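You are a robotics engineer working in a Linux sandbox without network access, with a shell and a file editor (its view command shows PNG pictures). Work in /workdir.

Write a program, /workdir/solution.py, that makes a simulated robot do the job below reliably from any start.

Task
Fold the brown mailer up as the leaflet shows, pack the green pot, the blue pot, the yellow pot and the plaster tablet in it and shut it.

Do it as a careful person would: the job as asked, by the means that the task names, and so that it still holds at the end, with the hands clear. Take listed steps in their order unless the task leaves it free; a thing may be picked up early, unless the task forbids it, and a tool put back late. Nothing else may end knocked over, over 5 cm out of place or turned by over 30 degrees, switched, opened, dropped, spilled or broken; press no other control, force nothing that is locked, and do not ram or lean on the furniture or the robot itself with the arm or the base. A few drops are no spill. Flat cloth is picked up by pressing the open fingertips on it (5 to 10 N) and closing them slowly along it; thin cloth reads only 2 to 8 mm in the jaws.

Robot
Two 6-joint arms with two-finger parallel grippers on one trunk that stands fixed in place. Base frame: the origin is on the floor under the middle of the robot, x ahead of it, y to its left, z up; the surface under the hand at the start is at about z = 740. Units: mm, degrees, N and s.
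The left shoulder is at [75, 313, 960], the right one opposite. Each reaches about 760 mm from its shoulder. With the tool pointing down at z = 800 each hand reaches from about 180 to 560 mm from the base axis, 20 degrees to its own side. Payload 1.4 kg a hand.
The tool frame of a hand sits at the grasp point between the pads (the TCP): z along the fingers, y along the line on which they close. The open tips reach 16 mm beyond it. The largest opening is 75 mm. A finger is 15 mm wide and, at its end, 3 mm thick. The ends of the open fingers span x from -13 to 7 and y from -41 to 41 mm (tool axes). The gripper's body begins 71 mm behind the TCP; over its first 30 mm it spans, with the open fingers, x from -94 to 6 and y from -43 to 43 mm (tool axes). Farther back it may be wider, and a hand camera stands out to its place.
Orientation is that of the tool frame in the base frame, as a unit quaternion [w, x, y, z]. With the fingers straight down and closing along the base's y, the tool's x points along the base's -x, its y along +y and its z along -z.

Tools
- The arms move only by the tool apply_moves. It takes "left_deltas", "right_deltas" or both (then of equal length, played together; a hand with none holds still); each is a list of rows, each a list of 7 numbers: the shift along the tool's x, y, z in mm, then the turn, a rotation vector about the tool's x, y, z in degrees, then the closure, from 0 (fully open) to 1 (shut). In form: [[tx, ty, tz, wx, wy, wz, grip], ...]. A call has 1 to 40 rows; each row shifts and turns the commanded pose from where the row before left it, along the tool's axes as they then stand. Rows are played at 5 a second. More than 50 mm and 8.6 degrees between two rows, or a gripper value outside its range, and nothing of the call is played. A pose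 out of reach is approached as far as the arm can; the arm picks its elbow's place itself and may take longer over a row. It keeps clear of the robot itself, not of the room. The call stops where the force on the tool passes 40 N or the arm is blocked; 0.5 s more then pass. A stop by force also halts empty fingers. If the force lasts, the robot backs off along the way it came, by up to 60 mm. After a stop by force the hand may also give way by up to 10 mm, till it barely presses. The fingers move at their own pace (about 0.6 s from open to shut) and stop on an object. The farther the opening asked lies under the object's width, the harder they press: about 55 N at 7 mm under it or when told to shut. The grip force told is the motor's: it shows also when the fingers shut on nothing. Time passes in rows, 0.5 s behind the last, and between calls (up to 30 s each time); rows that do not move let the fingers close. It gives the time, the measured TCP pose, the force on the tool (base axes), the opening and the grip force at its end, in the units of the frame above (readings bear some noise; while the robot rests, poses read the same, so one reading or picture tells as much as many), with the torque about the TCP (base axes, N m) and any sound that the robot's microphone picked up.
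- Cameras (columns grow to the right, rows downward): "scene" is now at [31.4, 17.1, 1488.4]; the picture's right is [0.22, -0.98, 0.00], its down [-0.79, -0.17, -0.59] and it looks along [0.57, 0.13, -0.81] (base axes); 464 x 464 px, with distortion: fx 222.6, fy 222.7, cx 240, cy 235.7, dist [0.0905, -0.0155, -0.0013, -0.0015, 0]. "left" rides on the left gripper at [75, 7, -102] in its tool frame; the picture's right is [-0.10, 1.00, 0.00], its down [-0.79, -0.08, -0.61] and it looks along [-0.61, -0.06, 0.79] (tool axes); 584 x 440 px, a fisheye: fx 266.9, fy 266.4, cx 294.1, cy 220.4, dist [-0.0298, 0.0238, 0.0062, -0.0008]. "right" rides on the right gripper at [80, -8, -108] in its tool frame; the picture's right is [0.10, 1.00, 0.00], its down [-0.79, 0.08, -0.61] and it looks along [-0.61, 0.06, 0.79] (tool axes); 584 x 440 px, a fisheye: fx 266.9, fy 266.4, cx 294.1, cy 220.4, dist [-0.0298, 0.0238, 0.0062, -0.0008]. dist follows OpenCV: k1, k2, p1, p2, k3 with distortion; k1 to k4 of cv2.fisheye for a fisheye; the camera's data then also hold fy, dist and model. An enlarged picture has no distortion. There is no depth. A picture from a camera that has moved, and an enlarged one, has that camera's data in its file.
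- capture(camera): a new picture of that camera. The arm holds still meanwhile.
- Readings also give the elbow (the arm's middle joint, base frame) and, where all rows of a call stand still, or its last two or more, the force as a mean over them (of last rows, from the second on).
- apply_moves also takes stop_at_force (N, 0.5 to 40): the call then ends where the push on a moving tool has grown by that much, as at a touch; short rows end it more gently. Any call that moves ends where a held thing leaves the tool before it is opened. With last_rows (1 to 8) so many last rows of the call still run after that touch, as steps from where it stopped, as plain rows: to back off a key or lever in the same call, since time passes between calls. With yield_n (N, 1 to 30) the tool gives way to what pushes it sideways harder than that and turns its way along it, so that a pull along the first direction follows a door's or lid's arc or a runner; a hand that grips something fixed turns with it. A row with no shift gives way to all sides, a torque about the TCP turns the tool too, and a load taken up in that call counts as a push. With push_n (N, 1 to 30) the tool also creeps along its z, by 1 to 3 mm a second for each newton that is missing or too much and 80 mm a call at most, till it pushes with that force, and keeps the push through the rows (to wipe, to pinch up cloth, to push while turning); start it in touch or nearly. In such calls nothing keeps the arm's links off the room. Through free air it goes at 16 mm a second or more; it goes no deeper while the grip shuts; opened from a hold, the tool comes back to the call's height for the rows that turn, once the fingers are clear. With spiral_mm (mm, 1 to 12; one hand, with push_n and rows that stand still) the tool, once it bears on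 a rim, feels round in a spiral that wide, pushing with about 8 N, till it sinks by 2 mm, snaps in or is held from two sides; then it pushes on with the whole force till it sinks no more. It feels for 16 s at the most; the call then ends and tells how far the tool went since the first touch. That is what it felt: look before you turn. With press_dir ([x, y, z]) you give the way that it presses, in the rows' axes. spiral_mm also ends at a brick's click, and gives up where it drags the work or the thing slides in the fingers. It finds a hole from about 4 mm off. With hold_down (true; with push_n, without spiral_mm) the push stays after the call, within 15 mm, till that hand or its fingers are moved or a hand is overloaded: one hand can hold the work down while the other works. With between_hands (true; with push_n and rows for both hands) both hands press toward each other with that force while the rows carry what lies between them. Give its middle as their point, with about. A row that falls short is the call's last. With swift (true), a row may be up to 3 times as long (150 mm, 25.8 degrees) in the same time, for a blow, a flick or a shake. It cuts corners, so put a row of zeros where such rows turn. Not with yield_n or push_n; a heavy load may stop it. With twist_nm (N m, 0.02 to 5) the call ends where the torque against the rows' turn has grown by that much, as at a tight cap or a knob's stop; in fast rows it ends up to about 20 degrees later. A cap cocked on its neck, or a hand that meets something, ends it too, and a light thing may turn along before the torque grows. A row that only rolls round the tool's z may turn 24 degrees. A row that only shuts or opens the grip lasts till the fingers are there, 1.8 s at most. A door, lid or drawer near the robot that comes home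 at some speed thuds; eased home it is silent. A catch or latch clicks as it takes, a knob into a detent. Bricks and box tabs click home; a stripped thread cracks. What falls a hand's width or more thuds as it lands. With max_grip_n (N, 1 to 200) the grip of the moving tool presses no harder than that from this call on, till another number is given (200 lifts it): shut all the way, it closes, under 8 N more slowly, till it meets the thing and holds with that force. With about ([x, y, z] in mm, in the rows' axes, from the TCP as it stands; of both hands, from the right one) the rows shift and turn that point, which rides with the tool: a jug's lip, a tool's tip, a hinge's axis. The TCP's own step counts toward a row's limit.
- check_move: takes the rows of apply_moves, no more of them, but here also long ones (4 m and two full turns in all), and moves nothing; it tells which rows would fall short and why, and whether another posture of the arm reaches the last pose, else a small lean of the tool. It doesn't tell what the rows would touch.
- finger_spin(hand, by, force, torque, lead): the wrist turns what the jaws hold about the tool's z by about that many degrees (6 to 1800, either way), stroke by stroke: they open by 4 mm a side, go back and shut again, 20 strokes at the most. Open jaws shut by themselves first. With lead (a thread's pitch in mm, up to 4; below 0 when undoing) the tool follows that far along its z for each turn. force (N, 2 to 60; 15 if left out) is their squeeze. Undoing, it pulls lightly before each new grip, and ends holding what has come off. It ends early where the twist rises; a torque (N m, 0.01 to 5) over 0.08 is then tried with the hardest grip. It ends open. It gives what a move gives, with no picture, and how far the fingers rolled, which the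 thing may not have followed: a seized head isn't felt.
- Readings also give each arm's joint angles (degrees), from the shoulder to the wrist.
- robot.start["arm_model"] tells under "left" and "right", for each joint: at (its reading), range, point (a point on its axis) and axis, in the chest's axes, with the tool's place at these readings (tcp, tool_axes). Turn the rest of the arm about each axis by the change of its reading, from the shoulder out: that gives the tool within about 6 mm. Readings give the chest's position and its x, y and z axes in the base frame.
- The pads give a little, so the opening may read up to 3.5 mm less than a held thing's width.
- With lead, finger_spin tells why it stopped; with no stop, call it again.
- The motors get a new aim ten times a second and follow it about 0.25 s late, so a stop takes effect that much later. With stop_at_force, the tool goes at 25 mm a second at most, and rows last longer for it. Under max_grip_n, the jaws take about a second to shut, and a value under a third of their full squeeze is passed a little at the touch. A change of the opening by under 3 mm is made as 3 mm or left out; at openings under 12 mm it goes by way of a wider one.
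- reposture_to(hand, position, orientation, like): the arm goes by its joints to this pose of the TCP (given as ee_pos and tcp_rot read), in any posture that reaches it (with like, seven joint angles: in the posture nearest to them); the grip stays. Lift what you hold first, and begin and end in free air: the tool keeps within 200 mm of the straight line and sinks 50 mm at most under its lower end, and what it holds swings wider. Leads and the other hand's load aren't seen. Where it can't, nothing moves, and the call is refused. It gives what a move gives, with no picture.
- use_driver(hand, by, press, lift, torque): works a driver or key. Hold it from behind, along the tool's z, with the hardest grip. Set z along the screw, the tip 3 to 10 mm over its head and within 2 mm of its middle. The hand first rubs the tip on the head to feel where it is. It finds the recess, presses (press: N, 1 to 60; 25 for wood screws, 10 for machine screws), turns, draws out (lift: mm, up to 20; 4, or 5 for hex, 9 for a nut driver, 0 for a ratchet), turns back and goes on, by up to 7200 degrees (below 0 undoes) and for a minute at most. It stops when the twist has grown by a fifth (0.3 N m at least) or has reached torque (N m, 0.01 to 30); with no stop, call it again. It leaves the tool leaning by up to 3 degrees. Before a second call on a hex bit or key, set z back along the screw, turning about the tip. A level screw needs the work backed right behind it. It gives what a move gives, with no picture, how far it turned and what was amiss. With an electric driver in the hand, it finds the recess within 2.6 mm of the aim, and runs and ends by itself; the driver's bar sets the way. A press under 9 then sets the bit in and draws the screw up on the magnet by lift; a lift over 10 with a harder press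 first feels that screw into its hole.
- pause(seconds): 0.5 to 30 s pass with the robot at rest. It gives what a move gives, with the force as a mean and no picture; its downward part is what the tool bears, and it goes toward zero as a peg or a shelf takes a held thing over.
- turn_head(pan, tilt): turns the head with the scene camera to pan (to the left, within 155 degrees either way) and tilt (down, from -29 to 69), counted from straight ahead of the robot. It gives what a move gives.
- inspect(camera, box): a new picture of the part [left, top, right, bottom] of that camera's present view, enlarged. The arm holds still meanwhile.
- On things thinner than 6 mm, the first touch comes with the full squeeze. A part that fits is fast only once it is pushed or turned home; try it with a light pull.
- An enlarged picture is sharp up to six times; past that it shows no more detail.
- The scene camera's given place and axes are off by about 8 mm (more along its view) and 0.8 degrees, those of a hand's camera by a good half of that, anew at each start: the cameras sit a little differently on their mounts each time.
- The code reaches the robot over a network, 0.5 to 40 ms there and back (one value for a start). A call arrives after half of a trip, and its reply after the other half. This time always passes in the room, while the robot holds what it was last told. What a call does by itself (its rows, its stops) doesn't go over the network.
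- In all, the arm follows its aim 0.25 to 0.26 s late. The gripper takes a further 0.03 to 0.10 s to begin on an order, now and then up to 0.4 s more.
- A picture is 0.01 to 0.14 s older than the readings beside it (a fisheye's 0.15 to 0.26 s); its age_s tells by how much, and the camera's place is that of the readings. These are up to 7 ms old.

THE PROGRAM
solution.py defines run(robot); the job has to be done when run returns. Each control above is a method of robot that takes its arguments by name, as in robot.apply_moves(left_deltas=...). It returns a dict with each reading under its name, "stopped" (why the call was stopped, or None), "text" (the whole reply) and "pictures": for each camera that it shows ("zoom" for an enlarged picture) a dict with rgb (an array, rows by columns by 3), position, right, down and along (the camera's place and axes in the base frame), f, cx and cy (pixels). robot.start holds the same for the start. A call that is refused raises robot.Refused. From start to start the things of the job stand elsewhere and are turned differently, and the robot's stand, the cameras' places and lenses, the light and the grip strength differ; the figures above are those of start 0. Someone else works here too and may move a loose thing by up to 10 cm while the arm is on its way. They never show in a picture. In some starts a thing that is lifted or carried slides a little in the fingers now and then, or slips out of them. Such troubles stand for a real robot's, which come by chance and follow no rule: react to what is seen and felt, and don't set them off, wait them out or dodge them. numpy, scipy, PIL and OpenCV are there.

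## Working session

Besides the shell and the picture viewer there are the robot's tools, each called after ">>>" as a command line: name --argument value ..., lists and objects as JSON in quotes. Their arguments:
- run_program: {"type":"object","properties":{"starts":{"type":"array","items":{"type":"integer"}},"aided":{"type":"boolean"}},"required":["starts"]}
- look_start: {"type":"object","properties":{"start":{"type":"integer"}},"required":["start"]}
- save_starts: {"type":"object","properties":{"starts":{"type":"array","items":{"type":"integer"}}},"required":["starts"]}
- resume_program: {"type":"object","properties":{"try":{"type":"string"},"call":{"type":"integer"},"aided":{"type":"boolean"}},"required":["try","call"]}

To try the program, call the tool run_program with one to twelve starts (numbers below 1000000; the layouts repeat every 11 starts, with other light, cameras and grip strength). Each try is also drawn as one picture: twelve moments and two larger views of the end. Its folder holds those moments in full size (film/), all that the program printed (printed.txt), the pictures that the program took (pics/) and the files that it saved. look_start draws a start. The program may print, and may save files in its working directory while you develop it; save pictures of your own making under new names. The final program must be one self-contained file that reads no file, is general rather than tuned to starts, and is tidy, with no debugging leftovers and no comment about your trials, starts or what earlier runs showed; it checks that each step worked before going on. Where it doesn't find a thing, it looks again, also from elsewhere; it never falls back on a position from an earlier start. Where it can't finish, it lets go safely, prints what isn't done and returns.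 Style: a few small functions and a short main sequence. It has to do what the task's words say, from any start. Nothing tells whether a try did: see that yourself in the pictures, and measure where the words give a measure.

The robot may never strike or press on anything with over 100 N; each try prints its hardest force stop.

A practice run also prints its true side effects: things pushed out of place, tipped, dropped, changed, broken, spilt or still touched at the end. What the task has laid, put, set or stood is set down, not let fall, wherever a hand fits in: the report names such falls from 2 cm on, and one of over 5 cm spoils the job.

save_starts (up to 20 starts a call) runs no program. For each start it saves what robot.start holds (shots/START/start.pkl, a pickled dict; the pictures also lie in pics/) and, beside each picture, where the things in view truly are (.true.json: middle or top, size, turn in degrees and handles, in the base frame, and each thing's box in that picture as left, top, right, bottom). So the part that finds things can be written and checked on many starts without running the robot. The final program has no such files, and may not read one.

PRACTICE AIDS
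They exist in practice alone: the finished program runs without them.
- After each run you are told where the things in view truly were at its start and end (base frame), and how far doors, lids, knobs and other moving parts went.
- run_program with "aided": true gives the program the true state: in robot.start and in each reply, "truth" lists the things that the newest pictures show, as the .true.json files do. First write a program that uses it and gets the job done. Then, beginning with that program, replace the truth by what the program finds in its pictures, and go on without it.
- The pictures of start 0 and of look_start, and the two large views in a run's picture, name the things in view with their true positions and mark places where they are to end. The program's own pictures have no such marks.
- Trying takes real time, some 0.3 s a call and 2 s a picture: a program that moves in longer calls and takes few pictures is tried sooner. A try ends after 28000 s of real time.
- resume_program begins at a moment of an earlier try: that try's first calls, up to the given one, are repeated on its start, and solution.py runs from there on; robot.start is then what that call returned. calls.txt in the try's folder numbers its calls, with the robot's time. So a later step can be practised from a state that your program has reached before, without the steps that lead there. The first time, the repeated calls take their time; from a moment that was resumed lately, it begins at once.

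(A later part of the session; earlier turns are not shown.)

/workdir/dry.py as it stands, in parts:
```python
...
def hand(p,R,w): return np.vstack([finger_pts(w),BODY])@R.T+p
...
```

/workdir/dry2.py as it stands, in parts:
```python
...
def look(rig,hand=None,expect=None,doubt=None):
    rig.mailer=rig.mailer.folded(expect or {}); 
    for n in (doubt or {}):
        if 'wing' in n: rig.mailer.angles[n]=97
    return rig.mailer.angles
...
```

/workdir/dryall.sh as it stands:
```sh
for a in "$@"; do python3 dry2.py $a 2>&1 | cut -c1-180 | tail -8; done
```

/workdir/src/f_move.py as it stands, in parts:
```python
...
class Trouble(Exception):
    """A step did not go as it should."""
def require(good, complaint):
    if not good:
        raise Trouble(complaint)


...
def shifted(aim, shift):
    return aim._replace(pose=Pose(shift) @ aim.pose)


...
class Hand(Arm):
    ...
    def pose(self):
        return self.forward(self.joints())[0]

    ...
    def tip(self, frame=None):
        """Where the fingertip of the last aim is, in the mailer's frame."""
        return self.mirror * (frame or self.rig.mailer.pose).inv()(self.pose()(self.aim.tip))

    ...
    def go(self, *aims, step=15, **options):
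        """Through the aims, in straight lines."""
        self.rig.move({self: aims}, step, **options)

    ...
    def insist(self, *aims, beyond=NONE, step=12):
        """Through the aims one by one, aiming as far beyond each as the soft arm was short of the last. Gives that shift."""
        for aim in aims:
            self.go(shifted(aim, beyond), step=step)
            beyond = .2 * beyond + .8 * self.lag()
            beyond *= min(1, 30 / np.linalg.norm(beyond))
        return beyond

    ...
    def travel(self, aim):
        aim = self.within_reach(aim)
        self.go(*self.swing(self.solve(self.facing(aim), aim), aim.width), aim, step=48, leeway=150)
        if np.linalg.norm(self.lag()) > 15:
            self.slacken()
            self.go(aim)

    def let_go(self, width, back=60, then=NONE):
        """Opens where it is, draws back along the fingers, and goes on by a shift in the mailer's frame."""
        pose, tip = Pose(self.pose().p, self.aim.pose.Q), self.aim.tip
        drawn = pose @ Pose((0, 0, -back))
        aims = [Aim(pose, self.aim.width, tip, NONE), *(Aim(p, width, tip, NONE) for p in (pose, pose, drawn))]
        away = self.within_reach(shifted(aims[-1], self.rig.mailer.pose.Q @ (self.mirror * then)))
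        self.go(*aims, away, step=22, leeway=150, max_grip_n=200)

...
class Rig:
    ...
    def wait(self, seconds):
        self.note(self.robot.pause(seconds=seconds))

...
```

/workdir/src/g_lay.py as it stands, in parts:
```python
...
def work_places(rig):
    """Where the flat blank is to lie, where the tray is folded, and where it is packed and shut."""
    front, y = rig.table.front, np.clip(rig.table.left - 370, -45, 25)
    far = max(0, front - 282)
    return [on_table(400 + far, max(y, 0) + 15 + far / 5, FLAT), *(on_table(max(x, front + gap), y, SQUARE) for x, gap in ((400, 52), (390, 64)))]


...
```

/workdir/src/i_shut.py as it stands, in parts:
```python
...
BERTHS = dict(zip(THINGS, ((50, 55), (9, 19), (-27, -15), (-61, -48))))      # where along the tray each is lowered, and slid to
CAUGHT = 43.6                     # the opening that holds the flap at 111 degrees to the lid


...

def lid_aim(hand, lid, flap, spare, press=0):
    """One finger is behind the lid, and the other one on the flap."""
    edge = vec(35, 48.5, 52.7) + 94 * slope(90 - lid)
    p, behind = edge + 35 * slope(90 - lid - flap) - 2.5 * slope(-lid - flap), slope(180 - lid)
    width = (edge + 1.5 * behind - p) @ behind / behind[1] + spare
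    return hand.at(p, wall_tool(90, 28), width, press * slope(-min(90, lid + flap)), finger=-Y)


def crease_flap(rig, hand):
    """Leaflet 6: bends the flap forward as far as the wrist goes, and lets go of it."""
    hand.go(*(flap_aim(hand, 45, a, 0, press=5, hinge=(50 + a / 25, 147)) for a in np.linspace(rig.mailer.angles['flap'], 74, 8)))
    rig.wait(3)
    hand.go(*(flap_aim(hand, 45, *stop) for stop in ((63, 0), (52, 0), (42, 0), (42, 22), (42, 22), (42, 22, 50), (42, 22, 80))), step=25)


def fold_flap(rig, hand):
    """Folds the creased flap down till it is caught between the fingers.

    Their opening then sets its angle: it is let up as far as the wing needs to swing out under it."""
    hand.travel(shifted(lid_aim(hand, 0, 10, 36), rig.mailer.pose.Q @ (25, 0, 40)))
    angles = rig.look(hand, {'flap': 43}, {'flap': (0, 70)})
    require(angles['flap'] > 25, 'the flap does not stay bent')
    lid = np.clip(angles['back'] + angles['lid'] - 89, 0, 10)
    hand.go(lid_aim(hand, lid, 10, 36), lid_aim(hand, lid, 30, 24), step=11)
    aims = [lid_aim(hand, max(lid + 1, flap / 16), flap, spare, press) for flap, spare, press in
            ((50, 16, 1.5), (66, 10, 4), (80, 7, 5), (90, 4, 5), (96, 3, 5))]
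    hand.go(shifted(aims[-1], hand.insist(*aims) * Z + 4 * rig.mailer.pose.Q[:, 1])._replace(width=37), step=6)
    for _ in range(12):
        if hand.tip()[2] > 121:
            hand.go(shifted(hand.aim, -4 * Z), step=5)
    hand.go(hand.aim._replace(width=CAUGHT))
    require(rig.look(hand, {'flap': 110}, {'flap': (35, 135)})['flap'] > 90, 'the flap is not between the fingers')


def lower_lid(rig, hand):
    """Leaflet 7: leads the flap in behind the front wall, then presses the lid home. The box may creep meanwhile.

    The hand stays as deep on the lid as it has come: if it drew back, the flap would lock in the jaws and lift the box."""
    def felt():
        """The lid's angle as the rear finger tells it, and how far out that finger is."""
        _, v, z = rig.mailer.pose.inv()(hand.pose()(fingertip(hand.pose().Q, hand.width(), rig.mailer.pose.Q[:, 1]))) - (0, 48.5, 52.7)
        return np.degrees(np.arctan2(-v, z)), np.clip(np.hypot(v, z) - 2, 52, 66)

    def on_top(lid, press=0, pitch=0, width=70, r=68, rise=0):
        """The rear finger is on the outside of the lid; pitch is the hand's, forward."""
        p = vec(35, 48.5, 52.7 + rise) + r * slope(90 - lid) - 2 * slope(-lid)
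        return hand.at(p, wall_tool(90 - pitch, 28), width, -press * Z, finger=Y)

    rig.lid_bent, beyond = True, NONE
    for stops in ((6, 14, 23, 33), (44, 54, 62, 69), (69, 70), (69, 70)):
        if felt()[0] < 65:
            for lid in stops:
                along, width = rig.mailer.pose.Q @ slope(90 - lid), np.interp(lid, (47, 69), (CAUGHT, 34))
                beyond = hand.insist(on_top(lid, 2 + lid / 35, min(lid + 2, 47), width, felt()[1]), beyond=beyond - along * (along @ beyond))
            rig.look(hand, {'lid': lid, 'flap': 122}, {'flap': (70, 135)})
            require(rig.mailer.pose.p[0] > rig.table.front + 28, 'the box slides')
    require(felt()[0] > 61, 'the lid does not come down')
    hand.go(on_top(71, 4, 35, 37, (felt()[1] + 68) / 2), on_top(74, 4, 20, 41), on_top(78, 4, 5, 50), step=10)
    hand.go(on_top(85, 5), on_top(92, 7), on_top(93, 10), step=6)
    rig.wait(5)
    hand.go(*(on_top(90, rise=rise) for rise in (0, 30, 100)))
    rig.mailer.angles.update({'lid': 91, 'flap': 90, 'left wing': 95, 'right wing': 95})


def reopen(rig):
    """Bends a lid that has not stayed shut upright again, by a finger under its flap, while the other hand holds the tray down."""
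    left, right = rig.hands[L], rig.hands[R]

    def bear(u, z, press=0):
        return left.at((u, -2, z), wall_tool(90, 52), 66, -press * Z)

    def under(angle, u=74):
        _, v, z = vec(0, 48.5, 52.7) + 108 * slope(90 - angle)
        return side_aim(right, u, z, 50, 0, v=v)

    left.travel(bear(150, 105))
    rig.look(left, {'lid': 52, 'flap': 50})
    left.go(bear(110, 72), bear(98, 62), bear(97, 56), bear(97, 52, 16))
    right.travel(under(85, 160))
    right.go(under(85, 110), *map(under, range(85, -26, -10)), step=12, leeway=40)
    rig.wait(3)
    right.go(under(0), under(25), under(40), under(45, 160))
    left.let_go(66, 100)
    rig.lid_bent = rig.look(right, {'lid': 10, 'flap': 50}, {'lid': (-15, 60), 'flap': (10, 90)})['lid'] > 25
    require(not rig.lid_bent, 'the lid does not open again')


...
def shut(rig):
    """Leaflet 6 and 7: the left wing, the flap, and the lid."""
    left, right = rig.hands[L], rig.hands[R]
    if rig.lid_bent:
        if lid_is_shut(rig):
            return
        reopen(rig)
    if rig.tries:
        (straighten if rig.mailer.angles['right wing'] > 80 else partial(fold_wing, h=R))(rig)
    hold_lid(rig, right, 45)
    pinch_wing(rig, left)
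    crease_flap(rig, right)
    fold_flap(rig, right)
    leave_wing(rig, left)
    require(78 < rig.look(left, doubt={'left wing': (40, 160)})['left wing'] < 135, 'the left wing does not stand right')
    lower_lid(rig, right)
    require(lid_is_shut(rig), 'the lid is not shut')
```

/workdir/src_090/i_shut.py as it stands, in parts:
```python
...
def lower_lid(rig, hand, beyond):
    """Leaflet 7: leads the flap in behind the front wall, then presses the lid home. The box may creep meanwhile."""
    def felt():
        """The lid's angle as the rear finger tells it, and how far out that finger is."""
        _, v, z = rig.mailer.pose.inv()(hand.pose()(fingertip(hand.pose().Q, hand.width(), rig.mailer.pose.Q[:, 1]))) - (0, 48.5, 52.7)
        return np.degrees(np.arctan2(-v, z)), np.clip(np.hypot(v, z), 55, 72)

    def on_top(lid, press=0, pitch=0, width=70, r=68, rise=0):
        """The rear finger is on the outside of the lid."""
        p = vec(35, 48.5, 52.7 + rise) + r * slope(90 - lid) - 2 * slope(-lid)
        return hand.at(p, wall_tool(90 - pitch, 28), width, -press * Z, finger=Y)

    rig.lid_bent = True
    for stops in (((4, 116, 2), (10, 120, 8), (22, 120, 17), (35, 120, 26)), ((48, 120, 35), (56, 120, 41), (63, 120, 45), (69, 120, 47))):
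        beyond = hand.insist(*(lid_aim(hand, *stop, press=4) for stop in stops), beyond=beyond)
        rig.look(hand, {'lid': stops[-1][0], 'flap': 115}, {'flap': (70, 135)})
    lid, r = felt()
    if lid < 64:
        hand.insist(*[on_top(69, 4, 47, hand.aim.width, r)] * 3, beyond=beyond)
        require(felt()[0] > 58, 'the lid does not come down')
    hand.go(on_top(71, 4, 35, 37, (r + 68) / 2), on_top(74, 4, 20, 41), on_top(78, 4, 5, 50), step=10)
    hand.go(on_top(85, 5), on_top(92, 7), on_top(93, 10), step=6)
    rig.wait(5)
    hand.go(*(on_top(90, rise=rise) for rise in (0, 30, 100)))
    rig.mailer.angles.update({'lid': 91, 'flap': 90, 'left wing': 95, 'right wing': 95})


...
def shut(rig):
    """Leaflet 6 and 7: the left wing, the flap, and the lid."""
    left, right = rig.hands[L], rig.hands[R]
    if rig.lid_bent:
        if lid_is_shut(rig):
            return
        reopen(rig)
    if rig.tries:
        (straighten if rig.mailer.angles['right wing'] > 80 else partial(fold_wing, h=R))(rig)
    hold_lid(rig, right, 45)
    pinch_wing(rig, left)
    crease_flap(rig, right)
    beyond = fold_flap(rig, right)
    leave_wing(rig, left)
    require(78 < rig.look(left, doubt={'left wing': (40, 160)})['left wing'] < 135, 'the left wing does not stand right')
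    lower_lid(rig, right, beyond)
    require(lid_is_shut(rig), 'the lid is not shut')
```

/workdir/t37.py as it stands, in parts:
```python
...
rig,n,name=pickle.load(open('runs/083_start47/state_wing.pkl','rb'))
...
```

```bash
cd /workdir; grep "out of reach" runs/092_start56/log.txt | cut -c1-170 | head -4
python3 - <<'E'
p='src/i_shut.py'; s=open(p).read()
old=open('src_090/i_shut.py').read()
lid_aim=old[old.index('def lid_aim'):old.index('def crease_flap')]
s=s[:s.index('def lid_aim')]+lid_aim+s[s.index('def crease_flap'):]
s=s.replace("CAUGHT = 43.6                     # the opening that holds the flap at 111 degrees to the lid\n","")
lower=old[old.index('def lower_lid'):old.index('def reopen')]
lower=lower.replace("""        rig.look(hand, {'lid': stops[-1][0], 'flap': 115}, {'flap': (70, 135)})
""","""        rig.look(hand, {'lid': stops[-1][0], 'flap': 115}, {'flap': (70, 135)})
        require(rig.mailer.pose.p[0] > rig.table.front + 35, 'the box slides')
""")
s=s[:s.index('def fold_flap')]+'''def press_flap(rig, hand):
    """Presses the creased flap down level, with the other finger behind the lid. Gives how far beyond its aim the hand has to go."""
    hand.travel(shifted(lid_aim(hand, 0, 10, 0, 36), rig.mailer.pose.Q @ (25, 0, 40)))
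    angles = rig.look(hand, {'flap': 50}, {'flap': (0, 80)})
    require(angles['flap'] > 25, 'the flap does not stay bent')
    lid = np.clip(angles['back'] + angles['lid'] - 89, 0, 10)
    hand.go(lid_aim(hand, lid, 10, 0, 36), lid_aim(hand, lid, 30, 0, 24), step=11)
    aims = [lid_aim(hand, max(lid + 1, flap / 16), flap, 0, spare, press, 35) for flap, spare, press in
            ((50, 16, 1.5), (66, 10, 4), (80, 7, 5), (90, 4, 5), (96, 3, 5))]
    beyond = hand.insist(*aims) * Z
    hand.go(shifted(aims[-1], beyond + 4 * rig.mailer.pose.Q[:, 1]), step=6)
    return beyond


def soften_flap(rig, hand):
    """Folds the flap well beyond a right angle and lets it spring back: a stiff one cannot be set to an angle."""
    press_flap(rig, hand)
    for _ in range(12):
        if hand.tip()[2] > 122:
            hand.go(shifted(hand.aim, -4 * Z), step=5)
    rig.wait(2)
    hand.let_go(70, 0, 70 * Z)


def fold_flap(rig, hand):
    """Takes the flap between the fingers. With a smaller angle their press tips the lid forward, with a larger one the wing is trapped."""
    beyond = press_flap(rig, hand)
    for _ in range(10):
        short = 109.5 - rig.look(hand, {'flap': 106}, {'flap': (35, 135)})['flap']
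        if abs(short) < 3.6:
            return beyond
        require(-9 < short < 30, 'the flap is not held as it should be')
        hand.go(shifted(hand.aim, np.clip(.6 * short, -6, 2.5) * (.5 * rig.mailer.pose.Q[:, 1] - Z)), step=5)
    raise Trouble('the flap does not follow the finger')


'''+lower+s[s.index('def reopen'):]
s=s.replace("    fold_flap(rig, right)\n","    soften_flap(rig, right)\n    beyond = fold_flap(rig, right)\n").replace("lower_lid(rig, right)","lower_lid(rig, right, beyond)")
open(p,'w').write(s)
p='src/g_lay.py'; s=open(p).read()
s=s.replace("((400, 52), (390, 64))","((400, 52), (408, 64))")
open(p,'w').write(s)
E
sed -n '/^def shut/,$p' src/i_shut.py; cat dry2.py; cat t37.py
```

```text
473@810   ! right hand out of reach, approached as far as the arm can row 23 (row 23: the arm would meet the robot's body; short by 33.0 mm and 0.0 degrees)
482@824   ! right hand out of reach, approached as far as the arm can row 4 (row 4: the arm would meet the robot's body; short by 20.0 mm and 1.0 degrees)
508@899   ! right hand out of reach, approached as far as the arm can row 25 (row 25: the arm would meet the robot's body; short by 10.0 mm and 2.0 degrees)
517@911   ! right hand out of reach, approached as far as the arm can row 4 (row 4: the arm would meet the robot's body; short by 20.0 mm and 1.0 degrees)
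def shut(rig):
    """Leaflet 6 and 7: the left wing, the flap, and the lid."""
    left, right = rig.hands[L], rig.hands[R]
    if rig.lid_bent:
        if lid_is_shut(rig):
            return
        reopen(rig)
    if rig.tries:
        (straighten if rig.mailer.angles['right wing'] > 80 else partial(fold_wing, h=R))(rig)
    hold_lid(rig, right, 45)
    pinch_wing(rig, left)
    crease_flap(rig, right)
    soften_flap(rig, right)
    beyond = fold_flap(rig, right)
    leave_wing(rig, left)
    require(78 < rig.look(left, doubt={'left wing': (40, 160)})['left wing'] < 135, 'the left wing does not stand right')
    lower_lid(rig, right, beyond)
    require(lid_is_shut(rig), 'the lid is not shut')
"""Kinematic dry run of the new code: python3 dry2.py x y [dx dy dyaw] [steps]"""
import sys; sys.path.insert(0,'/workdir/src')
import dry,pickle,numpy as np
import j_main as J, f_move as F, g_lay as G, h_fold as H, i_shut as I, d_arm as D
from j_main import *
np.set_printoptions(precision=1,suppress=True,linewidth=200)
class Fake(dry.Fake):
    def reply(s,**k):
        r=super().reply(); r['stopped']=None; r['heard']='click'; return r
    def apply_moves(s,**k):
        import io,contextlib
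        o=io.StringIO()
        with contextlib.redirect_stdout(o): r=super().apply_moves(**k)
        f=sys._getframe(2)
        while f.f_code.co_name in('go','travel','move','let_go','home','insist'): f=f.f_back
        if o.getvalue(): print('  ','phys' if s.phys else 'cmd ',f.f_code.co_name,f.f_lineno,o.getvalue().split(' ',3)[3].strip())
        return r
def look(rig,hand=None,expect=None,doubt=None):
    rig.mailer=rig.mailer.folded(expect or {}); 
    for n in (doubt or {}):
        if 'wing' in n: rig.mailer.angles[n]=97
    return rig.mailer.angles
Rig.look=look; I.lid_is_shut=lambda r:[r.hands[L].home(),r.hands[R].travel(r.hands[R].at((190,-40,130),wall_tool(90,30),OPEN)),r.hands[R].home()]; Rig.from_hand=lambda s,h:None
Hand.joints=lambda s:getattr(s,'goal',vec(s.rig.reply[s.h+'_joint angles'])[JOINTS])
Hand.width=lambda s:max(s.aim.width,getattr(s,'holding',2.2)) if s.aim else 75
TH={}
def search(rig,names):
    for h in rig.hands.values(): h.home()
    return {n:TH[n] for n in names}
def find_thing(view,name,p,span,shade=0):
    for h in RIG.hands.values(): h.holding=40 if name==TABLET else 36
    return 1,TH[name]
G.search=I.search=search; G.find_thing=find_thing; I.pack=pack=I.put_in
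def run(x,y,d=(0,0,0),phys=False,only=None):
    global RIG
    f=Fake(0); f.phys=phys
    F.SPRING=D.SPRING*(1e9 if phys else 1); F.FRICTION=D.FRICTION*(0 if phys else 1)
    rig=RIG=Rig(f); rig.table=Table(x-125,y+370,None,None); flat,work,last=work_places(rig)
    rig.mailer=Mailer(flat@Pose((d[0],d[1],0),turn(0,0,d[2])))
    for k,n in enumerate(THINGS): TH[n]=on_table(430+60*(k%2),300 if k<2 else -250,-80)
    for h in rig.hands.values(): h.home()
    def jolt(r,work=work): r.mailer=Mailer(work@Pose((d[0],d[1],0),turn(0,0,d[2])),r.mailer.angles); [setattr(h,'holding',2.2) for h in r.hands.values()]
    steps=[('lift',lift_front),('back',lambda r:crease_back(r,50)),('earsR',lambda r:fold_ears(r,R)),('side',crease_side),('jolt',jolt),('earsL',lambda r:fold_ears(r,L)),('rollR',roll_right),('rollL',roll_left),('straight',straighten),
           *[('pack',lambda r,n=n:pack(r,n)) for n in THINGS],("jolt",lambda r:jolt(r,last)),('wing',lambda r:fold_wing(r,R)),('shut',shut),('half',lambda r:r.mailer.angles.update(lid=39,flap=65)),('tuck',tuck_in)]
    for name,g in steps:
        try: g(rig)
        except Trouble as e:
            import traceback; tb=traceback.extract_tb(sys.exc_info()[2]); print('  TROUBLE',name,e,[(t.name,t.lineno) for t in tb if t.name not in('run','<lambda>','move','solve','require','<listcomp>')])
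            for h in rig.hands.values(): h.command=reading_pose(rig.reply,h.h)
        if only==name: break
    print('phys' if phys else 'cmd',x,y,d,'calls',f.n,'time',round(f.t))
if __name__=='__main__':
    a=[float(v) for v in sys.argv[1:6]]
    for phys in(False,True): run(a[0],a[1],a[2:] or (0,0,0),phys,sys.argv[6] if len(sys.argv)>6 else None)
import pickle,sys,glob
sys.path.insert(0,'/workdir'); import hook
from hook import *
rig,n,name=pickle.load(open('runs/083_start47/state_wing.pkl','rb'))
for place in ((443,36,-79),(388,30,-91),(380,-38,-93),(412,33,-89)):
    rig.mailer=Mailer(on_table(*place),rig.mailer.angles); out=[]
    def mv(ways,*a,**o):
        for h,aims in ways.items():
            for aim in aims:
                q,miss=h.inverse(aim.pose,h.goal); h.goal=q; h.aim=aim; h.command=aim.pose
            out.append(f'{h.h[0]}{np.round(q).astype(int).tolist()} m{miss:.0f} {h.reaches(aim)}'); rig.reply[h.h+'_joint angles']=np.insert(h.goal-h.error,2,0).tolist()
    rig.move=mv; rig.look=lambda *a,**k:{'lid':0}; rig.wait=lambda s:0
    rig.mailer.angles["left wing"]=98; reopen(rig); print(place,*out,sep='\n  ')
```

```bash
cd /workdir; sed -i "s/('tuck',tuck_in)/('reopen',reopen)/" dry2.py; time sh dryall.sh "400 25 0 0 0" "400 -45 -12 -10 -4" "490 25 10 10 3" "400 -45 12 -10 3"
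```

```text
cmd 400.0 25.0 [0.0, 0.0, 0.0] calls 202 time 463
phys 400.0 25.0 [0.0, 0.0, 0.0] calls 202 time 433
cmd 400.0 -45.0 [-12.0, -10.0, -4.0] calls 214 time 480
phys 400.0 -45.0 [-12.0, -10.0, -4.0] calls 214 time 451
   cmd  press_flap 143 {'right joints': ([28.0, 65.0, 17.0, 87.0, 65.0, -62.0], 0)}
   cmd  press_flap 143 {'right joints': ([28.0, 65.0, 17.0, 87.0, 65.0, -62.0], 0)}
cmd 490.0 25.0 [10.0, 10.0, 3.0] calls 202 time 461
   phys press_flap 143 {'right joints': ([28.0, 64.0, 17.0, 86.0, 65.0, -62.0], 0)}
   phys press_flap 143 {'right joints': ([28.0, 64.0, 17.0, 86.0, 65.0, -62.0], 0)}
phys 490.0 25.0 [10.0, 10.0, 3.0] calls 202 time 431
   phys bear_on_ears 230 {'left joints': ([21.0, 40.0, 119.0, 5.0, 53.0, 116.0], 0)}
   phys bear_on_ears 232 {'left joints': ([21.0, 40.0, 119.0, 5.0, 53.0, 116.0], 0)}
   phys <lambda> 289 {'left joints': ([21.0, 40.0, 119.0, 5.0, 53.0, 116.0], 0)}
   phys <lambda> 289 {'left joints': ([21.0, 40.0, 119.0, 5.0, 53.0, 116.0], 0)}
   phys <lambda> 289 {'left joints': ([21.0, 40.0, 119.0, 5.0, 53.0, 116.0], 0)}
   phys roll_right 291 {'left joints': ([21.0, 26.0, 116.0, 21.0, 53.0, 116.0], 0)}
   phys get_under_left 299 {'left joints': ([21.0, 21.0, 113.0, 30.0, 53.0, 116.0], 0)}
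phys 400.0 -45.0 [12.0, -10.0, 3.0] calls 214 time 445
real	2m18.610s
user	1m54.484s
sys	0m24.098s
```

```bash
cd /workdir; sed -i 's/(408, 64)/(408, 55)/; s/rig.table.front + 35, .the box slides/rig.table.front + 28, \x27the box slides/' src/g_lay.py src/i_shut.py; grep -n "408\|box slides" src/*.py; rm -rf src_093; cp -r src src_093; cp main_dev.py solution.py; python3 -c "import solution"
```

```text
src/g_lay.py:164:    return [on_table(400 + far, max(y, 0) + 15 + far / 5, FLAT), *(on_table(max(x, front + gap), y, SQUARE) for x, gap in ((400, 52), (408, 55)))]
src/i_shut.py:189:        require(rig.mailer.pose.p[0] > rig.table.front + 28, 'the box slides')
```

>>> run_program --starts '[66,67,68,69,70,71,72,73,74,75,76]' --aided true

```text
start 66: the program ran to its end; ended at 703 s after 415 calls; force stops 0; side effects: none; picture: runs/093_start66/film.png
truly, at the start (base frame, mm): brown mailer middle [416.0, 61.0, 741.0], turned -94.0 degrees; green pot middle [593.0, 257.0, 754.0], turned 108.0 degrees; brown mailer inside top [420.0, 61.0, 743.0], turned -94.0 degrees; blue pot middle [528.0, 335.0, 754.0], turned 101.0 degrees; yellow pot middle [586.0, -125.0, 754.0], turned 16.0 degrees; plaster tablet middle [559.0, -210.0, 750.0], turned -95.0 degrees; middle yellow weir middle [500.0, -440.0, 779.0], turned -90.0 degrees; trap lid middle [388.0, -595.0, 753.0], turned -90.0 degrees; tall blue weir middle [500.0, -400.0, 784.0], turned -90.0 degrees; low green weir middle [500.0, -360.0, 774.0], turned -90.0 degrees; trap tank middle [570.0, -608.0, 792.0], turned -90.0 degrees; brown mailer left inner wall middle [428.0, 246.0, 741.0], turned to 0.0 degrees (shut 90.0, open 0.0); strainer basket middle [560.0, -790.0, 778.0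], turned -90.0 degrees; brown mailer left front ear middle [351.0, 186.0, 741.0], turned to -0.0 degrees (shut 90.0, open 0.0); brown mailer right inner wall middle [404.0, -125.0, 741.0], turned to 0.0 degrees (shut 90.0, open 0.0); brown mailer left wall top middle [426.0, 218.0, 741.0], turned to 0.0 degrees (shut 90.0, open 0.0)
truly, at the end (base frame, mm): brown mailer middle [421.0, 40.0, 741.0], turned -94.0 degrees; brown mailer inside top [425.0, 40.0, 743.0], turned -94.0 degrees; yellow pot middle [421.0, 52.0, 757.0], turned 80.0 degrees; plaster tablet middle [425.0, 87.0, 753.0], turned -4.0 degrees; tall blue weir middle [500.0, -400.0, 784.0], turned -90.0 degrees; middle yellow weir middle [500.0, -440.0, 779.0], turned -90.0 degrees; low green weir middle [500.0, -360.0, 774.0], turned -90.0 degrees; trap lid middle [388.0, -595.0, 753.0], turned -90.0 degrees; brown mailer left wall top middle [427.0, 140.0, 793.0], turned to 82.9 degrees (shut 90.0, open 0.0); brown mailer left front ear middle [399.0, 142.0, 766.0], turned to 89.4 degrees (shut 90.0, open 0.0); brown mailer left outer wall middle [427.0, 144.0, 767.0], turned to 89.5 degrees (shut 90.0, open 0.0); brown mailer left inner wall middle [427.0, 137.0, 769.0], turned to 96.2 degrees (shut 90.0, open 0.0); brown mailer left lid wing middle [427.0, 129.0, 772.0], turned to 100.7 degrees (shut 90.0, open 0.0); trap tank middle [570.0, -608.0, 792.0], turned -90.0 degrees; brown mailer right wall top middle [415.0, -60.0, 793.0], turned to 88.1 degrees (shut 90.0, open 0.0); brown mailer right front ear middle [386.0, -58.0, 766.0], turned to 89.4 degrees (shut 90.0, open 0.0)
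truly, parts that move: brown mailer left inner wall turns from 90 (shut) to 0 (open) degrees: 0 at the start, 0 to 102.3 on the way, 96.2 at the end; brown mailer left front ear turns from 90 (shut) to 0 (open) degrees: -0 at the start, -0 to 172 on the way, 89.4 at the end; brown mailer right inner wall turns from 90 (shut) to 0 (open) degrees: 0 at the start, 0 to 102.9 on the way, 91.1 at the end; brown mailer left wall top turns from 90 (shut) to 0 (open) degrees: 0 at the start, 0 to 98.2 on the way, 82.9 at the end; brown mailer left outer wall turns from 90 (shut) to 0 (open) degrees: -0 at the start, -1.9 to 90.8 on the way, 89.5 at the end; brown mailer left back ear turns from 90 (shut) to 0 (open) degrees: 0 at the start, -5.9 to 170.3 on the way, 89.4 at the end; brown mailer left lid wing turns from 90 (shut) to 0 (open) degrees: 0 at the start, -0.4 to 169 on the way, 100.7 at the end; brown mailer back wall turns from 90 (shut) to 0 (open) degrees: -0 at the start, -0 to 140.1 on the way, 91.5 at the end
all done
last shut fails

start 67: the program ran to its end; ended at 735 s after 436 calls; force stops 0; side effects: none; picture: runs/093_start67/film.png
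truly, at the start (base frame, mm): brown mailer middle [437.0, 119.0, 741.0], turned -81.0 degrees; green pot middle [666.0, 391.0, 754.0], turned 88.0 degrees; brown mailer inside top [441.0, 119.0, 743.0], turned -81.0 degrees; blue pot middle [406.0, 400.0, 754.0], turned 85.0 degrees; yellow pot middle [614.0, -112.0, 754.0], turned -114.0 degrees; plaster tablet middle [485.0, -141.0, 750.0], turned -28.0 degrees; brown mailer left front ear middle [345.0, 226.0, 741.0], turned to -0.0 degrees (shut 90.0, open 0.0); brown mailer left wall top middle [411.0, 274.0, 741.0], turned to 0.0 degrees (shut 90.0, open 0.0); brown mailer left inner wall middle [407.0, 302.0, 741.0], turned to 0.0 degrees (shut 90.0, open 0.0); brown mailer left outer wall middle [416.0, 246.0, 741.0], turned to -0.0 degrees (shut 90.0, open 0.0); brown mailer left back ear middle [489.0, 250.0, 741.0], turned to 0.0 degrees (shut 90.0, open 0.0); brown mailer front wall middle [363.0, 107.0, 741.0], turned to 0.0 degrees (shut 90.0, open 0.0); trap lid middle [438.0, -545.0, 753.0], turned -90.0 degrees; brown mailer back wall middle [510.0, 131.0, 741.0], turned to -0.0 degrees (shut 90.0, open 0.0); brown mailer left lid wing middle [565.0, 251.0, 741.0], turned to 0.0 degrees (shut 90.0, open 0.0); middle yellow weir middle [550.0, -390.0, 779.0], turned -90.0 degrees
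truly, at the end (base frame, mm): brown mailer middle [435.0, 40.0, 741.0], turned -89.0 degrees; brown mailer inside top [439.0, 41.0, 743.0], turned -89.0 degrees; yellow pot middle [437.0, 55.0, 757.0], turned -45.0 degrees; plaster tablet middle [437.0, 91.0, 753.0], turned 1.0 degrees; trap lid middle [438.0, -545.0, 753.0], turned -90.0 degrees; middle yellow weir middle [550.0, -390.0, 779.0], turned -90.0 degrees; tall blue weir middle [550.0, -350.0, 784.0], turned -90.0 degrees; low green weir middle [550.0, -310.0, 774.0], turned -90.0 degrees; brown mailer left wall top middle [433.0, 141.0, 793.0], turned to 79.7 degrees (shut 90.0, open 0.0); brown mailer left front ear middle [405.0, 140.0, 766.0], turned to 89.4 degrees (shut 90.0, open 0.0); brown mailer left outer wall middle [433.0, 144.0, 767.0], turned to 89.5 degrees (shut 90.0, open 0.0); brown mailer left inner wall middle [433.0, 137.0, 769.0], turned to 99.4 degrees (shut 90.0, open 0.0); brown mailer left lid wing middle [434.0, 129.0, 772.0], turned to 100.3 degrees (shut 90.0, open 0.0); brown mailer right wall top middle [438.0, -60.0, 793.0], turned to 82.0 degrees (shut 90.0, open 0.0); brown mailer right front ear middle [409.0, -60.0, 766.0], turned to 89.4 degrees (shut 90.0, open 0.0); trap tank middle [620.0, -558.0, 792.0], turned -90.0 degrees
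truly, parts that move: brown mailer left front ear turns from 90 (shut) to 0 (open) degrees: -0 at the start, -0 to 172 on the way, 89.4 at the end; brown mailer left wall top turns from 90 (shut) to 0 (open) degrees: 0 at the start, 0 to 98.3 on the way, 79.7 at the end; brown mailer left inner wall turns from 90 (shut) to 0 (open) degrees: 0 at the start, 0 to 110 on the way, 99.4 at the end; brown mailer left outer wall turns from 90 (shut) to 0 (open) degrees: -0 at the start, -2 to 90.8 on the way, 89.5 at the end; brown mailer left back ear turns from 90 (shut) to 0 (open) degrees: 0 at the start, -5.7 to 172 on the way, 89.4 at the end; brown mailer front wall turns from 90 (shut) to 0 (open) degrees: 0 at the start, 0 to 89.8 on the way, 89 at the end; brown mailer back wall turns from 90 (shut) to 0 (open) degrees: -0 at the start, -0.1 to 140.2 on the way, 91.4 at the end; brown mailer left lid wing turns from 90 (shut) to 0 (open) degrees: 0 at the start, 0 to 169 on the way, 100.3 at the end
all done
last shut fails

start 68: the program ran to its end; ended at 665 s after 385 calls; force stops 0; side effects: none; picture: runs/093_start68/film.png
truly, at the start (base frame, mm): brown mailer middle [436.0, 67.0, 741.0], turned -69.0 degrees; green pot middle [342.0, 322.0, 754.0], turned -88.0 degrees; brown mailer inside top [439.0, 69.0, 743.0], turned -69.0 degrees; yellow pot middle [532.0, -232.0, 754.0], turned 127.0 degrees; plaster tablet middle [340.0, -190.0, 750.0], turned 94.0 degrees; brown mailer left front ear middle [324.0, 154.0, 741.0], turned to -0.0 degrees (shut 90.0, open 0.0); brown mailer left outer wall middle [389.0, 187.0, 741.0], turned to -0.0 degrees (shut 90.0, open 0.0); brown mailer left wall top middle [379.0, 214.0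, 741.0], turned to 0.0 degrees (shut 90.0, open 0.0); brown mailer left inner wall middle [369.0, 241.0, 741.0], turned to 0.0 degrees (shut 90.0, open 0.0); brown mailer left back ear middle [460.0, 206.0, 741.0], turned to 0.0 degrees (shut 90.0, open 0.0); brown mailer front wall middle [366.0, 40.0, 741.0], turned to 0.0 degrees (shut 90.0, open 0.0); brown mailer right front ear middle [411.0, -72.0, 741.0], turned to -0.0 degrees (shut 90.0, open 0.0); brown mailer back wall middle [505.0, 94.0, 741.0], turned to -0.0 degrees (shut 90.0, open 0.0); brown mailer left lid wing middle [534.0, 223.0, 741.0], turned to 0.0 degrees (shut 90.0, open 0.0); brown mailer right outer wall middle [482.0, -53.0, 741.0], turned to -0.0 degrees (shut 90.0, open 0.0); brown mailer right wall top middle [492.0, -80.0, 741.0], turned to 0.0 degrees (shut 90.0, open 0.0)
truly, at the end (base frame, mm): brown mailer middle [419.0, 43.0, 741.0], turned -95.0 degrees; brown mailer inside top [423.0, 43.0, 743.0], turned -95.0 degrees; yellow pot middle [423.0, 54.0, 757.0], turned -165.0 degrees; plaster tablet middle [424.0, 90.0, 753.0], turned 174.0 degrees; tall blue weir middle [500.0, -400.0, 784.0], turned -90.0 degrees; middle yellow weir middle [500.0, -440.0, 779.0], turned -90.0 degrees; low green weir middle [500.0, -360.0, 774.0], turned -90.0 degrees; trap lid middle [388.0, -595.0, 753.0], turned -90.0 degrees; brown mailer left wall top middle [428.0, 143.0, 793.0], turned to 80.6 degrees (shut 90.0, open 0.0); brown mailer left outer wall middle [429.0, 146.0, 767.0], turned to 89.5 degrees (shut 90.0, open 0.0); brown mailer left inner wall middle [428.0, 139.0, 769.0], turned to 98.5 degrees (shut 90.0, open 0.0); brown mailer left lid wing middle [428.0, 131.0,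 772.0], turned to 100.3 degrees (shut 90.0, open 0.0); trap tank middle [570.0, -608.0, 792.0], turned -90.0 degrees; brown mailer right wall top middle [409.0, -57.0, 793.0], turned to 82.1 degrees (shut 90.0, open 0.0); brown mailer right front ear middle [381.0, -54.0, 766.0], turned to 89.4 degrees (shut 90.0, open 0.0); brown mailer right outer wall middle [409.0, -60.0, 767.0], turned to 89.5 degrees (shut 90.0, open 0.0)
truly, parts that move: brown mailer left front ear turns from 90 (shut) to 0 (open) degrees: -0 at the start, -0 to 172 on the way, 89.4 at the end; brown mailer left outer wall turns from 90 (shut) to 0 (open) degrees: -0 at the start, -1.8 to 90.8 on the way, 89.5 at the end; brown mailer left wall top turns from 90 (shut) to 0 (open) degrees: 0 at the start, 0 to 98.1 on the way, 80.6 at the end; brown mailer left inner wall turns from 90 (shut) to 0 (open) degrees: 0 at the start, 0 to 100.2 on the way, 98.5 at the end; brown mailer left back ear turns from 90 (shut) to 0 (open) degrees: 0 at the start, -5.7 to 172 on the way, 89.4 at the end; brown mailer front wall turns from 90 (shut) to 0 (open) degrees: 0 at the start, 0 to 90.1 on the way, 89 at the end; brown mailer right front ear turns from 90 (shut) to 0 (open) degrees: -0 at the start, -0.7 to 172 on the way, 89.4 at the end; brown mailer back wall turns from 90 (shut) to 0 (open) degrees: -0 at the start, -0 to 140.1 on the way, 91.5 at the end
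all done
last shut fails

start 69: the program ran to its end; ended at 917 s after 607 calls; force stops 0; side effects: none; picture: runs/093_start69/film.png
truly, at the start (base frame, mm): brown mailer middle [546.0, 142.0, 741.0], turned 94.0 degrees; green pot middle [653.0, 343.0, 754.0], turned 71.0 degrees; brown mailer inside top [542.0, 141.0, 743.0], turned 94.0 degrees; blue pot middle [538.0, 375.0, 754.0], turned 69.0 degrees; yellow pot middle [485.0, -148.0, 754.0], turned -66.0 degrees; plaster tablet middle [590.0, -258.0, 750.0], turned 106.0 degrees; brown mailer right lid wing middle [391.0, 241.0, 741.0], turned to 0.0 degrees (shut 90.0, open 0.0); brown mailer right back ear middle [465.0, 257.0, 741.0], turned to 0.0 degrees (shut 90.0, open 0.0); brown mailer lid middle [399.0, 131.0, 741.0], turned to -0.0 degrees (shut 90.0, open 0.0); brown mailer tuck flap middle [330.0, 126.0, 741.0], turned to -0.0 degrees (shut 90.0, open 0.0); brown mailer right wall top middle [535.0, 299.0, 741.0], turned to 0.0 degrees (shut 90.0, open 0.0); brown mailer right outer wall middle [537.0, 270.0, 741.0], turned to -0.0 degrees (shut 90.0, open 0.0); brown mailer back wall middle [472.0, 136.0, 741.0], turned to -0.0 degrees (shut 90.0, open 0.0); brown mailer right inner wall middle [533.0, 327.0, 741.0], turned to 0.0 degrees (shut 90.0, open 0.0); trap lid middle [438.0, -595.0, 753.0], turned -90.0 degrees; tall blue weir middle [550.0, -400.0, 784.0], turned -90.0 degrees
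truly, at the end (base frame, mm): brown mailer middle [416.0, 33.0, 741.0], turned -98.0 degrees; brown mailer inside top [420.0, 32.0, 743.0], turned -98.0 degrees; blue pot middle [420.0, 11.0, 757.0], turned -34.0 degrees; yellow pot middle [421.0, 47.0, 757.0], turned -3.0 degrees; plaster tablet middle [426.0, 83.0, 753.0], turned 171.0 degrees; tall blue weir middle [550.0, -400.0, 784.0], turned -90.0 degrees; middle yellow weir middle [550.0, -440.0, 779.0], turned -90.0 degrees; low green weir middle [550.0, -360.0, 774.0], turned -90.0 degrees; trap lid middle [438.0, -595.0, 753.0], turned -90.0 degrees; brown mailer left wall top middle [431.0, 132.0, 793.0], turned to 84.6 degrees (shut 90.0, open 0.0); brown mailer left outer wall middle [431.0, 135.0, 767.0], turned to 89.5 degrees (shut 90.0, open 0.0); brown mailer left inner wall middle [430.0, 128.0, 768.0], turned to 94.6 degrees (shut 90.0, open 0.0); brown mailer left lid wing middle [430.0, 121.0, 772.0], turned to 99.5 degrees (shut 90.0, open 0.0); brown mailer right wall top middle [402.0, -66.0, 793.0], turned to 83.4 degrees (shut 90.0, open 0.0); brown mailer right outer wall middle [402.0, -70.0, 767.0], turned to 89.5 degrees (shut 90.0, open 0.0); brown mailer right front ear middle [374.0, -62.0, 766.0], turned to 89.4 degrees (shut 90.0, open 0.0)
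truly, parts that move: brown mailer right lid wing turns from 90 (shut) to 0 (open) degrees: 0 at the start, -1.3 to 166.8 on the way, 96.3 at the end; brown mailer right back ear turns from 90 (shut) to 0 (open) degrees: 0 at the start, 0 to 172 on the way, 89.4 at the end; brown mailer lid turns from 90 (shut) to 0 (open) degrees: -0 at the start, -0.8 to 91.3 on the way, 91.3 at the end; brown mailer tuck flap turns from 90 (shut) to 0 (open) degrees: -0 at the start, -0.9 to 128.1 on the way, 88.2 at the end; brown mailer right wall top turns from 90 (shut) to 0 (open) degrees: 0 at the start, 0 to 98 on the way, 83.4 at the end; brown mailer right outer wall turns from 90 (shut) to 0 (open) degrees: -0 at the start, -0 to 92 on the way, 89.5 at the end; brown mailer back wall turns from 90 (shut) to 0 (open) degrees: -0 at the start, -0 to 140.2 on the way, 91.4 at the end; brown mailer right inner wall turns from 90 (shut) to 0 (open) degrees: 0 at the start, 0 to 104.6 on the way, 95.7 at the end
all done
last shut fails

start 70: the program ran to its end; ended at 277 s after 166 calls; force stops 0; side effects: none; picture: runs/093_start70/film.png
truly, at the start (base frame, mm): brown mailer middle [490.0, 81.0, 741.0], turned -116.0 degrees; green pot middle [663.0, 235.0, 754.0], turned -34.0 degrees; brown mailer inside top [494.0, 79.0, 743.0], turned -116.0 degrees; blue pot middle [499.0, 378.0, 754.0], turned 138.0 degrees; yellow pot middle [496.0, -135.0, 754.0], turned -46.0 degrees; plaster tablet middle [512.0, -250.0, 750.0], turned 88.0 degrees; brown mailer right inner wall middle [407.0, -85.0, 741.0], turned to 0.0 degrees (shut 90.0, open 0.0); brown mailer right wall top middle [420.0, -60.0, 741.0], turned to 0.0 degrees (shut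 90.0, open 0.0); brown mailer right front ear middle [371.0, 6.0, 741.0], turned to -0.0 degrees (shut 90.0, open 0.0); brown mailer right outer wall middle [433.0, -34.0, 741.0], turned to -0.0 degrees (shut 90.0, open 0.0); brown mailer front wall middle [424.0, 114.0, 741.0], turned to 0.0 degrees (shut 90.0, open 0.0); brown mailer right back ear middle [502.0, -60.0, 741.0], turned to 0.0 degrees (shut 90.0, open 0.0); brown mailer left front ear middle [479.0, 222.0, 741.0], turned to -0.0 degrees (shut 90.0, open 0.0); brown mailer left outer wall middle [548.0, 197.0, 741.0], turned to -0.0 degrees (shut 90.0, open 0.0); brown mailer right lid wing middle [573.0, -83.0, 741.0], turned to 0.0 degrees (shut 90.0, open 0.0); brown mailer left wall top middle [560.0, 223.0, 741.0], turned to 0.0 degrees (shut 90.0, open 0.0)
truly, at the end (base frame, mm): brown mailer middle [506.0, 89.0, 742.0], turned -103.0 degrees; green pot middle [422.0, 358.0, 754.0], turned -20.0 degrees; brown mailer inside top [510.0, 88.0, 743.0], turned -103.0 degrees; blue pot middle [499.0, 378.0, 754.0], turned 138.0 degrees; yellow pot middle [448.0, -318.0, 754.0], turned -70.0 degrees; plaster tablet middle [512.0, -250.0, 750.0], turned 88.0 degrees; trap lid middle [488.0, -545.0, 753.0], turned -90.0 degrees; brown mailer left front ear middle [463.0, 223.0, 742.0], turned to 0.0 degrees (shut 90.0, open 0.0); middle yellow weir middle [600.0, -390.0, 779.0], turned -90.0 degrees; tall blue weir middle [600.0, -350.0, 784.0], turned -90.0 degrees; brown mailer left inner wall middle [548.0, 270.0, 742.0], turned to -0.0 degrees (shut 90.0, open 0.0); low green weir middle [600.0, -310.0, 774.0], turned -90.0 degrees; brown mailer left wall top middle [542.0, 243.0, 742.0],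 turned to 0.2 degrees (shut 90.0, open 0.0); brown mailer left outer wall middle [536.0, 215.0, 742.0], turned to 0.4 degrees (shut 90.0, open 0.0); brown mailer front wall middle [434.0, 106.0, 742.0], turned to 1.0 degrees (shut 90.0, open 0.0); brown mailer right inner wall middle [465.0, -92.0, 742.0], turned to 0.0 degrees (shut 90.0, open 0.0)
truly, parts that move: brown mailer right inner wall turns from 90 (shut) to 0 (open) degrees: 0 at the start, 0 to 0 on the way, 0 at the end; brown mailer right wall top turns from 90 (shut) to 0 (open) degrees: 0 at the start, 0 to 0 on the way, 0 at the end; brown mailer right front ear turns from 90 (shut) to 0 (open) degrees: -0 at the start, -0.1 to 0.1 on the way, -0 at the end; brown mailer right outer wall turns from 90 (shut) to 0 (open) degrees: -0 at the start, -0 to 0.5 on the way, 0 at the end; brown mailer front wall turns from 90 (shut) to 0 (open) degrees: 0 at the start, 0 to 4.5 on the way, 1 at the end; brown mailer right back ear turns from 90 (shut) to 0 (open) degrees: 0 at the start, 0 to 0.3 on the way, 0.3 at the end; brown mailer left front ear turns from 90 (shut) to 0 (open) degrees: -0 at the start, -0 to -0 on the way, 0 at the end; brown mailer left outer wall turns from 90 (shut) to 0 (open) degrees: -0 at the start, -0 to 0.4 on the way, 0.4 at the end
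last walls fails walls walls walls

start 71: the program ran to its end; ended at 408 s after 225 calls; force stops 0; side effects: none; picture: runs/093_start71/film.png
truly, at the start (base frame, mm): brown mailer middle [441.0, -25.0, 741.0], turned -90.0 degrees; green pot middle [515.0, 218.0, 754.0], turned 84.0 degrees; brown mailer inside top [445.0, -25.0, 743.0], turned -90.0 degrees; blue pot middle [615.0, 246.0, 754.0], turned -45.0 degrees; yellow pot middle [630.0, -264.0, 754.0], turned -81.0 degrees; plaster tablet middle [435.0, -302.0, 750.0], turned -66.0 degrees; brown mailer right front ear middle [367.0, -146.0, 741.0], turned to -0.0 degrees (shut 90.0, open 0.0); brown mailer front wall middle [366.0, -25.0, 741.0], turned to 0.0 degrees (shut 90.0, open 0.0); brown mailer right outer wall middle [441.0, -154.0, 741.0], turned to -0.0 degrees (shut 90.0, open 0.0); brown mailer right wall top middle [440.0, -183.0, 741.0], turned to 0.0 degrees (shut 90.0, open 0.0); brown mailer right inner wall middle [440.0, -211.0, 741.0], turned to 0.0 degrees (shut 90.0, open 0.0); brown mailer right back ear middle [514.0, -147.0, 741.0], turned to 0.0 degrees (shut 90.0, open 0.0); brown mailer back wall middle [515.0, -26.0, 741.0], turned to -0.0 degrees (shut 90.0, open 0.0); brown mailer left front ear middle [368.0, 96.0, 741.0], turned to -0.0 degrees (shut 90.0, open 0.0); brown mailer left outer wall middle [441.0, 104.0, 741.0], turned to -0.0 degrees (shut 90.0, open 0.0); brown mailer right lid wing middle [589.0, -136.0, 741.0], turned to 0.0 degrees (shut 90.0, open 0.0)
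truly, at the end (base frame, mm): brown mailer middle [406.0, 44.0, 747.0], turned -106.0 degrees; green pot middle [499.0, 271.0, 754.0], turned 103.0 degrees; brown mailer inside top [410.0, 43.0, 748.0], turned -106.0 degrees; blue pot middle [431.0, 314.0, 754.0], turned -37.0 degrees; yellow pot middle [630.0, -264.0, 754.0], turned -81.0 degrees; plaster tablet middle [435.0, -302.0, 750.0], turned -66.0 degrees; low green weir middle [550.0, -410.0, 774.0], turned -90.0 degrees; tall blue weir middle [550.0, -450.0, 784.0], turned -90.0 degrees; middle yellow weir middle [550.0, -490.0, 779.0], turned -90.0 degrees; brown mailer left front ear middle [368.0, 180.0, 755.0], turned to 0.6 degrees (shut 90.0, open 0.0); brown mailer right inner wall middle [356.0, -135.0, 749.0], turned to 0.0 degrees (shut 90.0, open 0.0); brown mailer left inner wall middle [456.0, 223.0, 748.0], turned to -0.0 degrees (shut 90.0, open 0.0); brown mailer right wall top middle [364.0, -108.0, 748.0], turned to 0.5 degrees (shut 90.0, open 0.0); brown mailer left wall top middle [448.0, 196.0, 748.0], turned to 0.0 degrees (shut 90.0, open 0.0); trap lid middle [438.0, -645.0, 753.0], turned -90.0 degrees; brown mailer left outer wall middle [440.0, 168.0, 747.0], turned to 0.8 degrees (shut 90.0, open 0.0)
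truly, parts that move: brown mailer right front ear turns from 90 (shut) to 0 (open) degrees: -0 at the start, -1 to -0 on the way, -0 at the end; brown mailer front wall turns from 90 (shut) to 0 (open) degrees: 0 at the start, -0.1 to 4.6 on the way, 1 at the end; brown mailer right outer wall turns from 90 (shut) to 0 (open) degrees: -0 at the start, -0.6 to 1.6 on the way, 1.3 at the end; brown mailer right wall top turns from 90 (shut) to 0 (open) degrees: 0 at the start, 0 to 0.6 on the way, 0.5 at the end; brown mailer right inner wall turns from 90 (shut) to 0 (open) degrees: 0 at the start, 0 to 0 on the way, 0 at the end; brown mailer right back ear turns from 90 (shut) to 0 (open) degrees: 0 at the start, 0 to 0.6 on the way, 0.6 at the end; brown mailer back wall turns from 90 (shut) to 0 (open) degrees: -0 at the start, -0.1 to 24.7 on the way, 6.2 at the end; brown mailer left front ear turns from 90 (shut) to 0 (open) degrees: -0 at the start, -0 to 0.9 on the way, 0.6 at the end
last walls fails walls walls walls

start 72: the program ran to its end; ended at 711 s after 410 calls; force stops 0; side effects: none; picture: runs/093_start72/film.png
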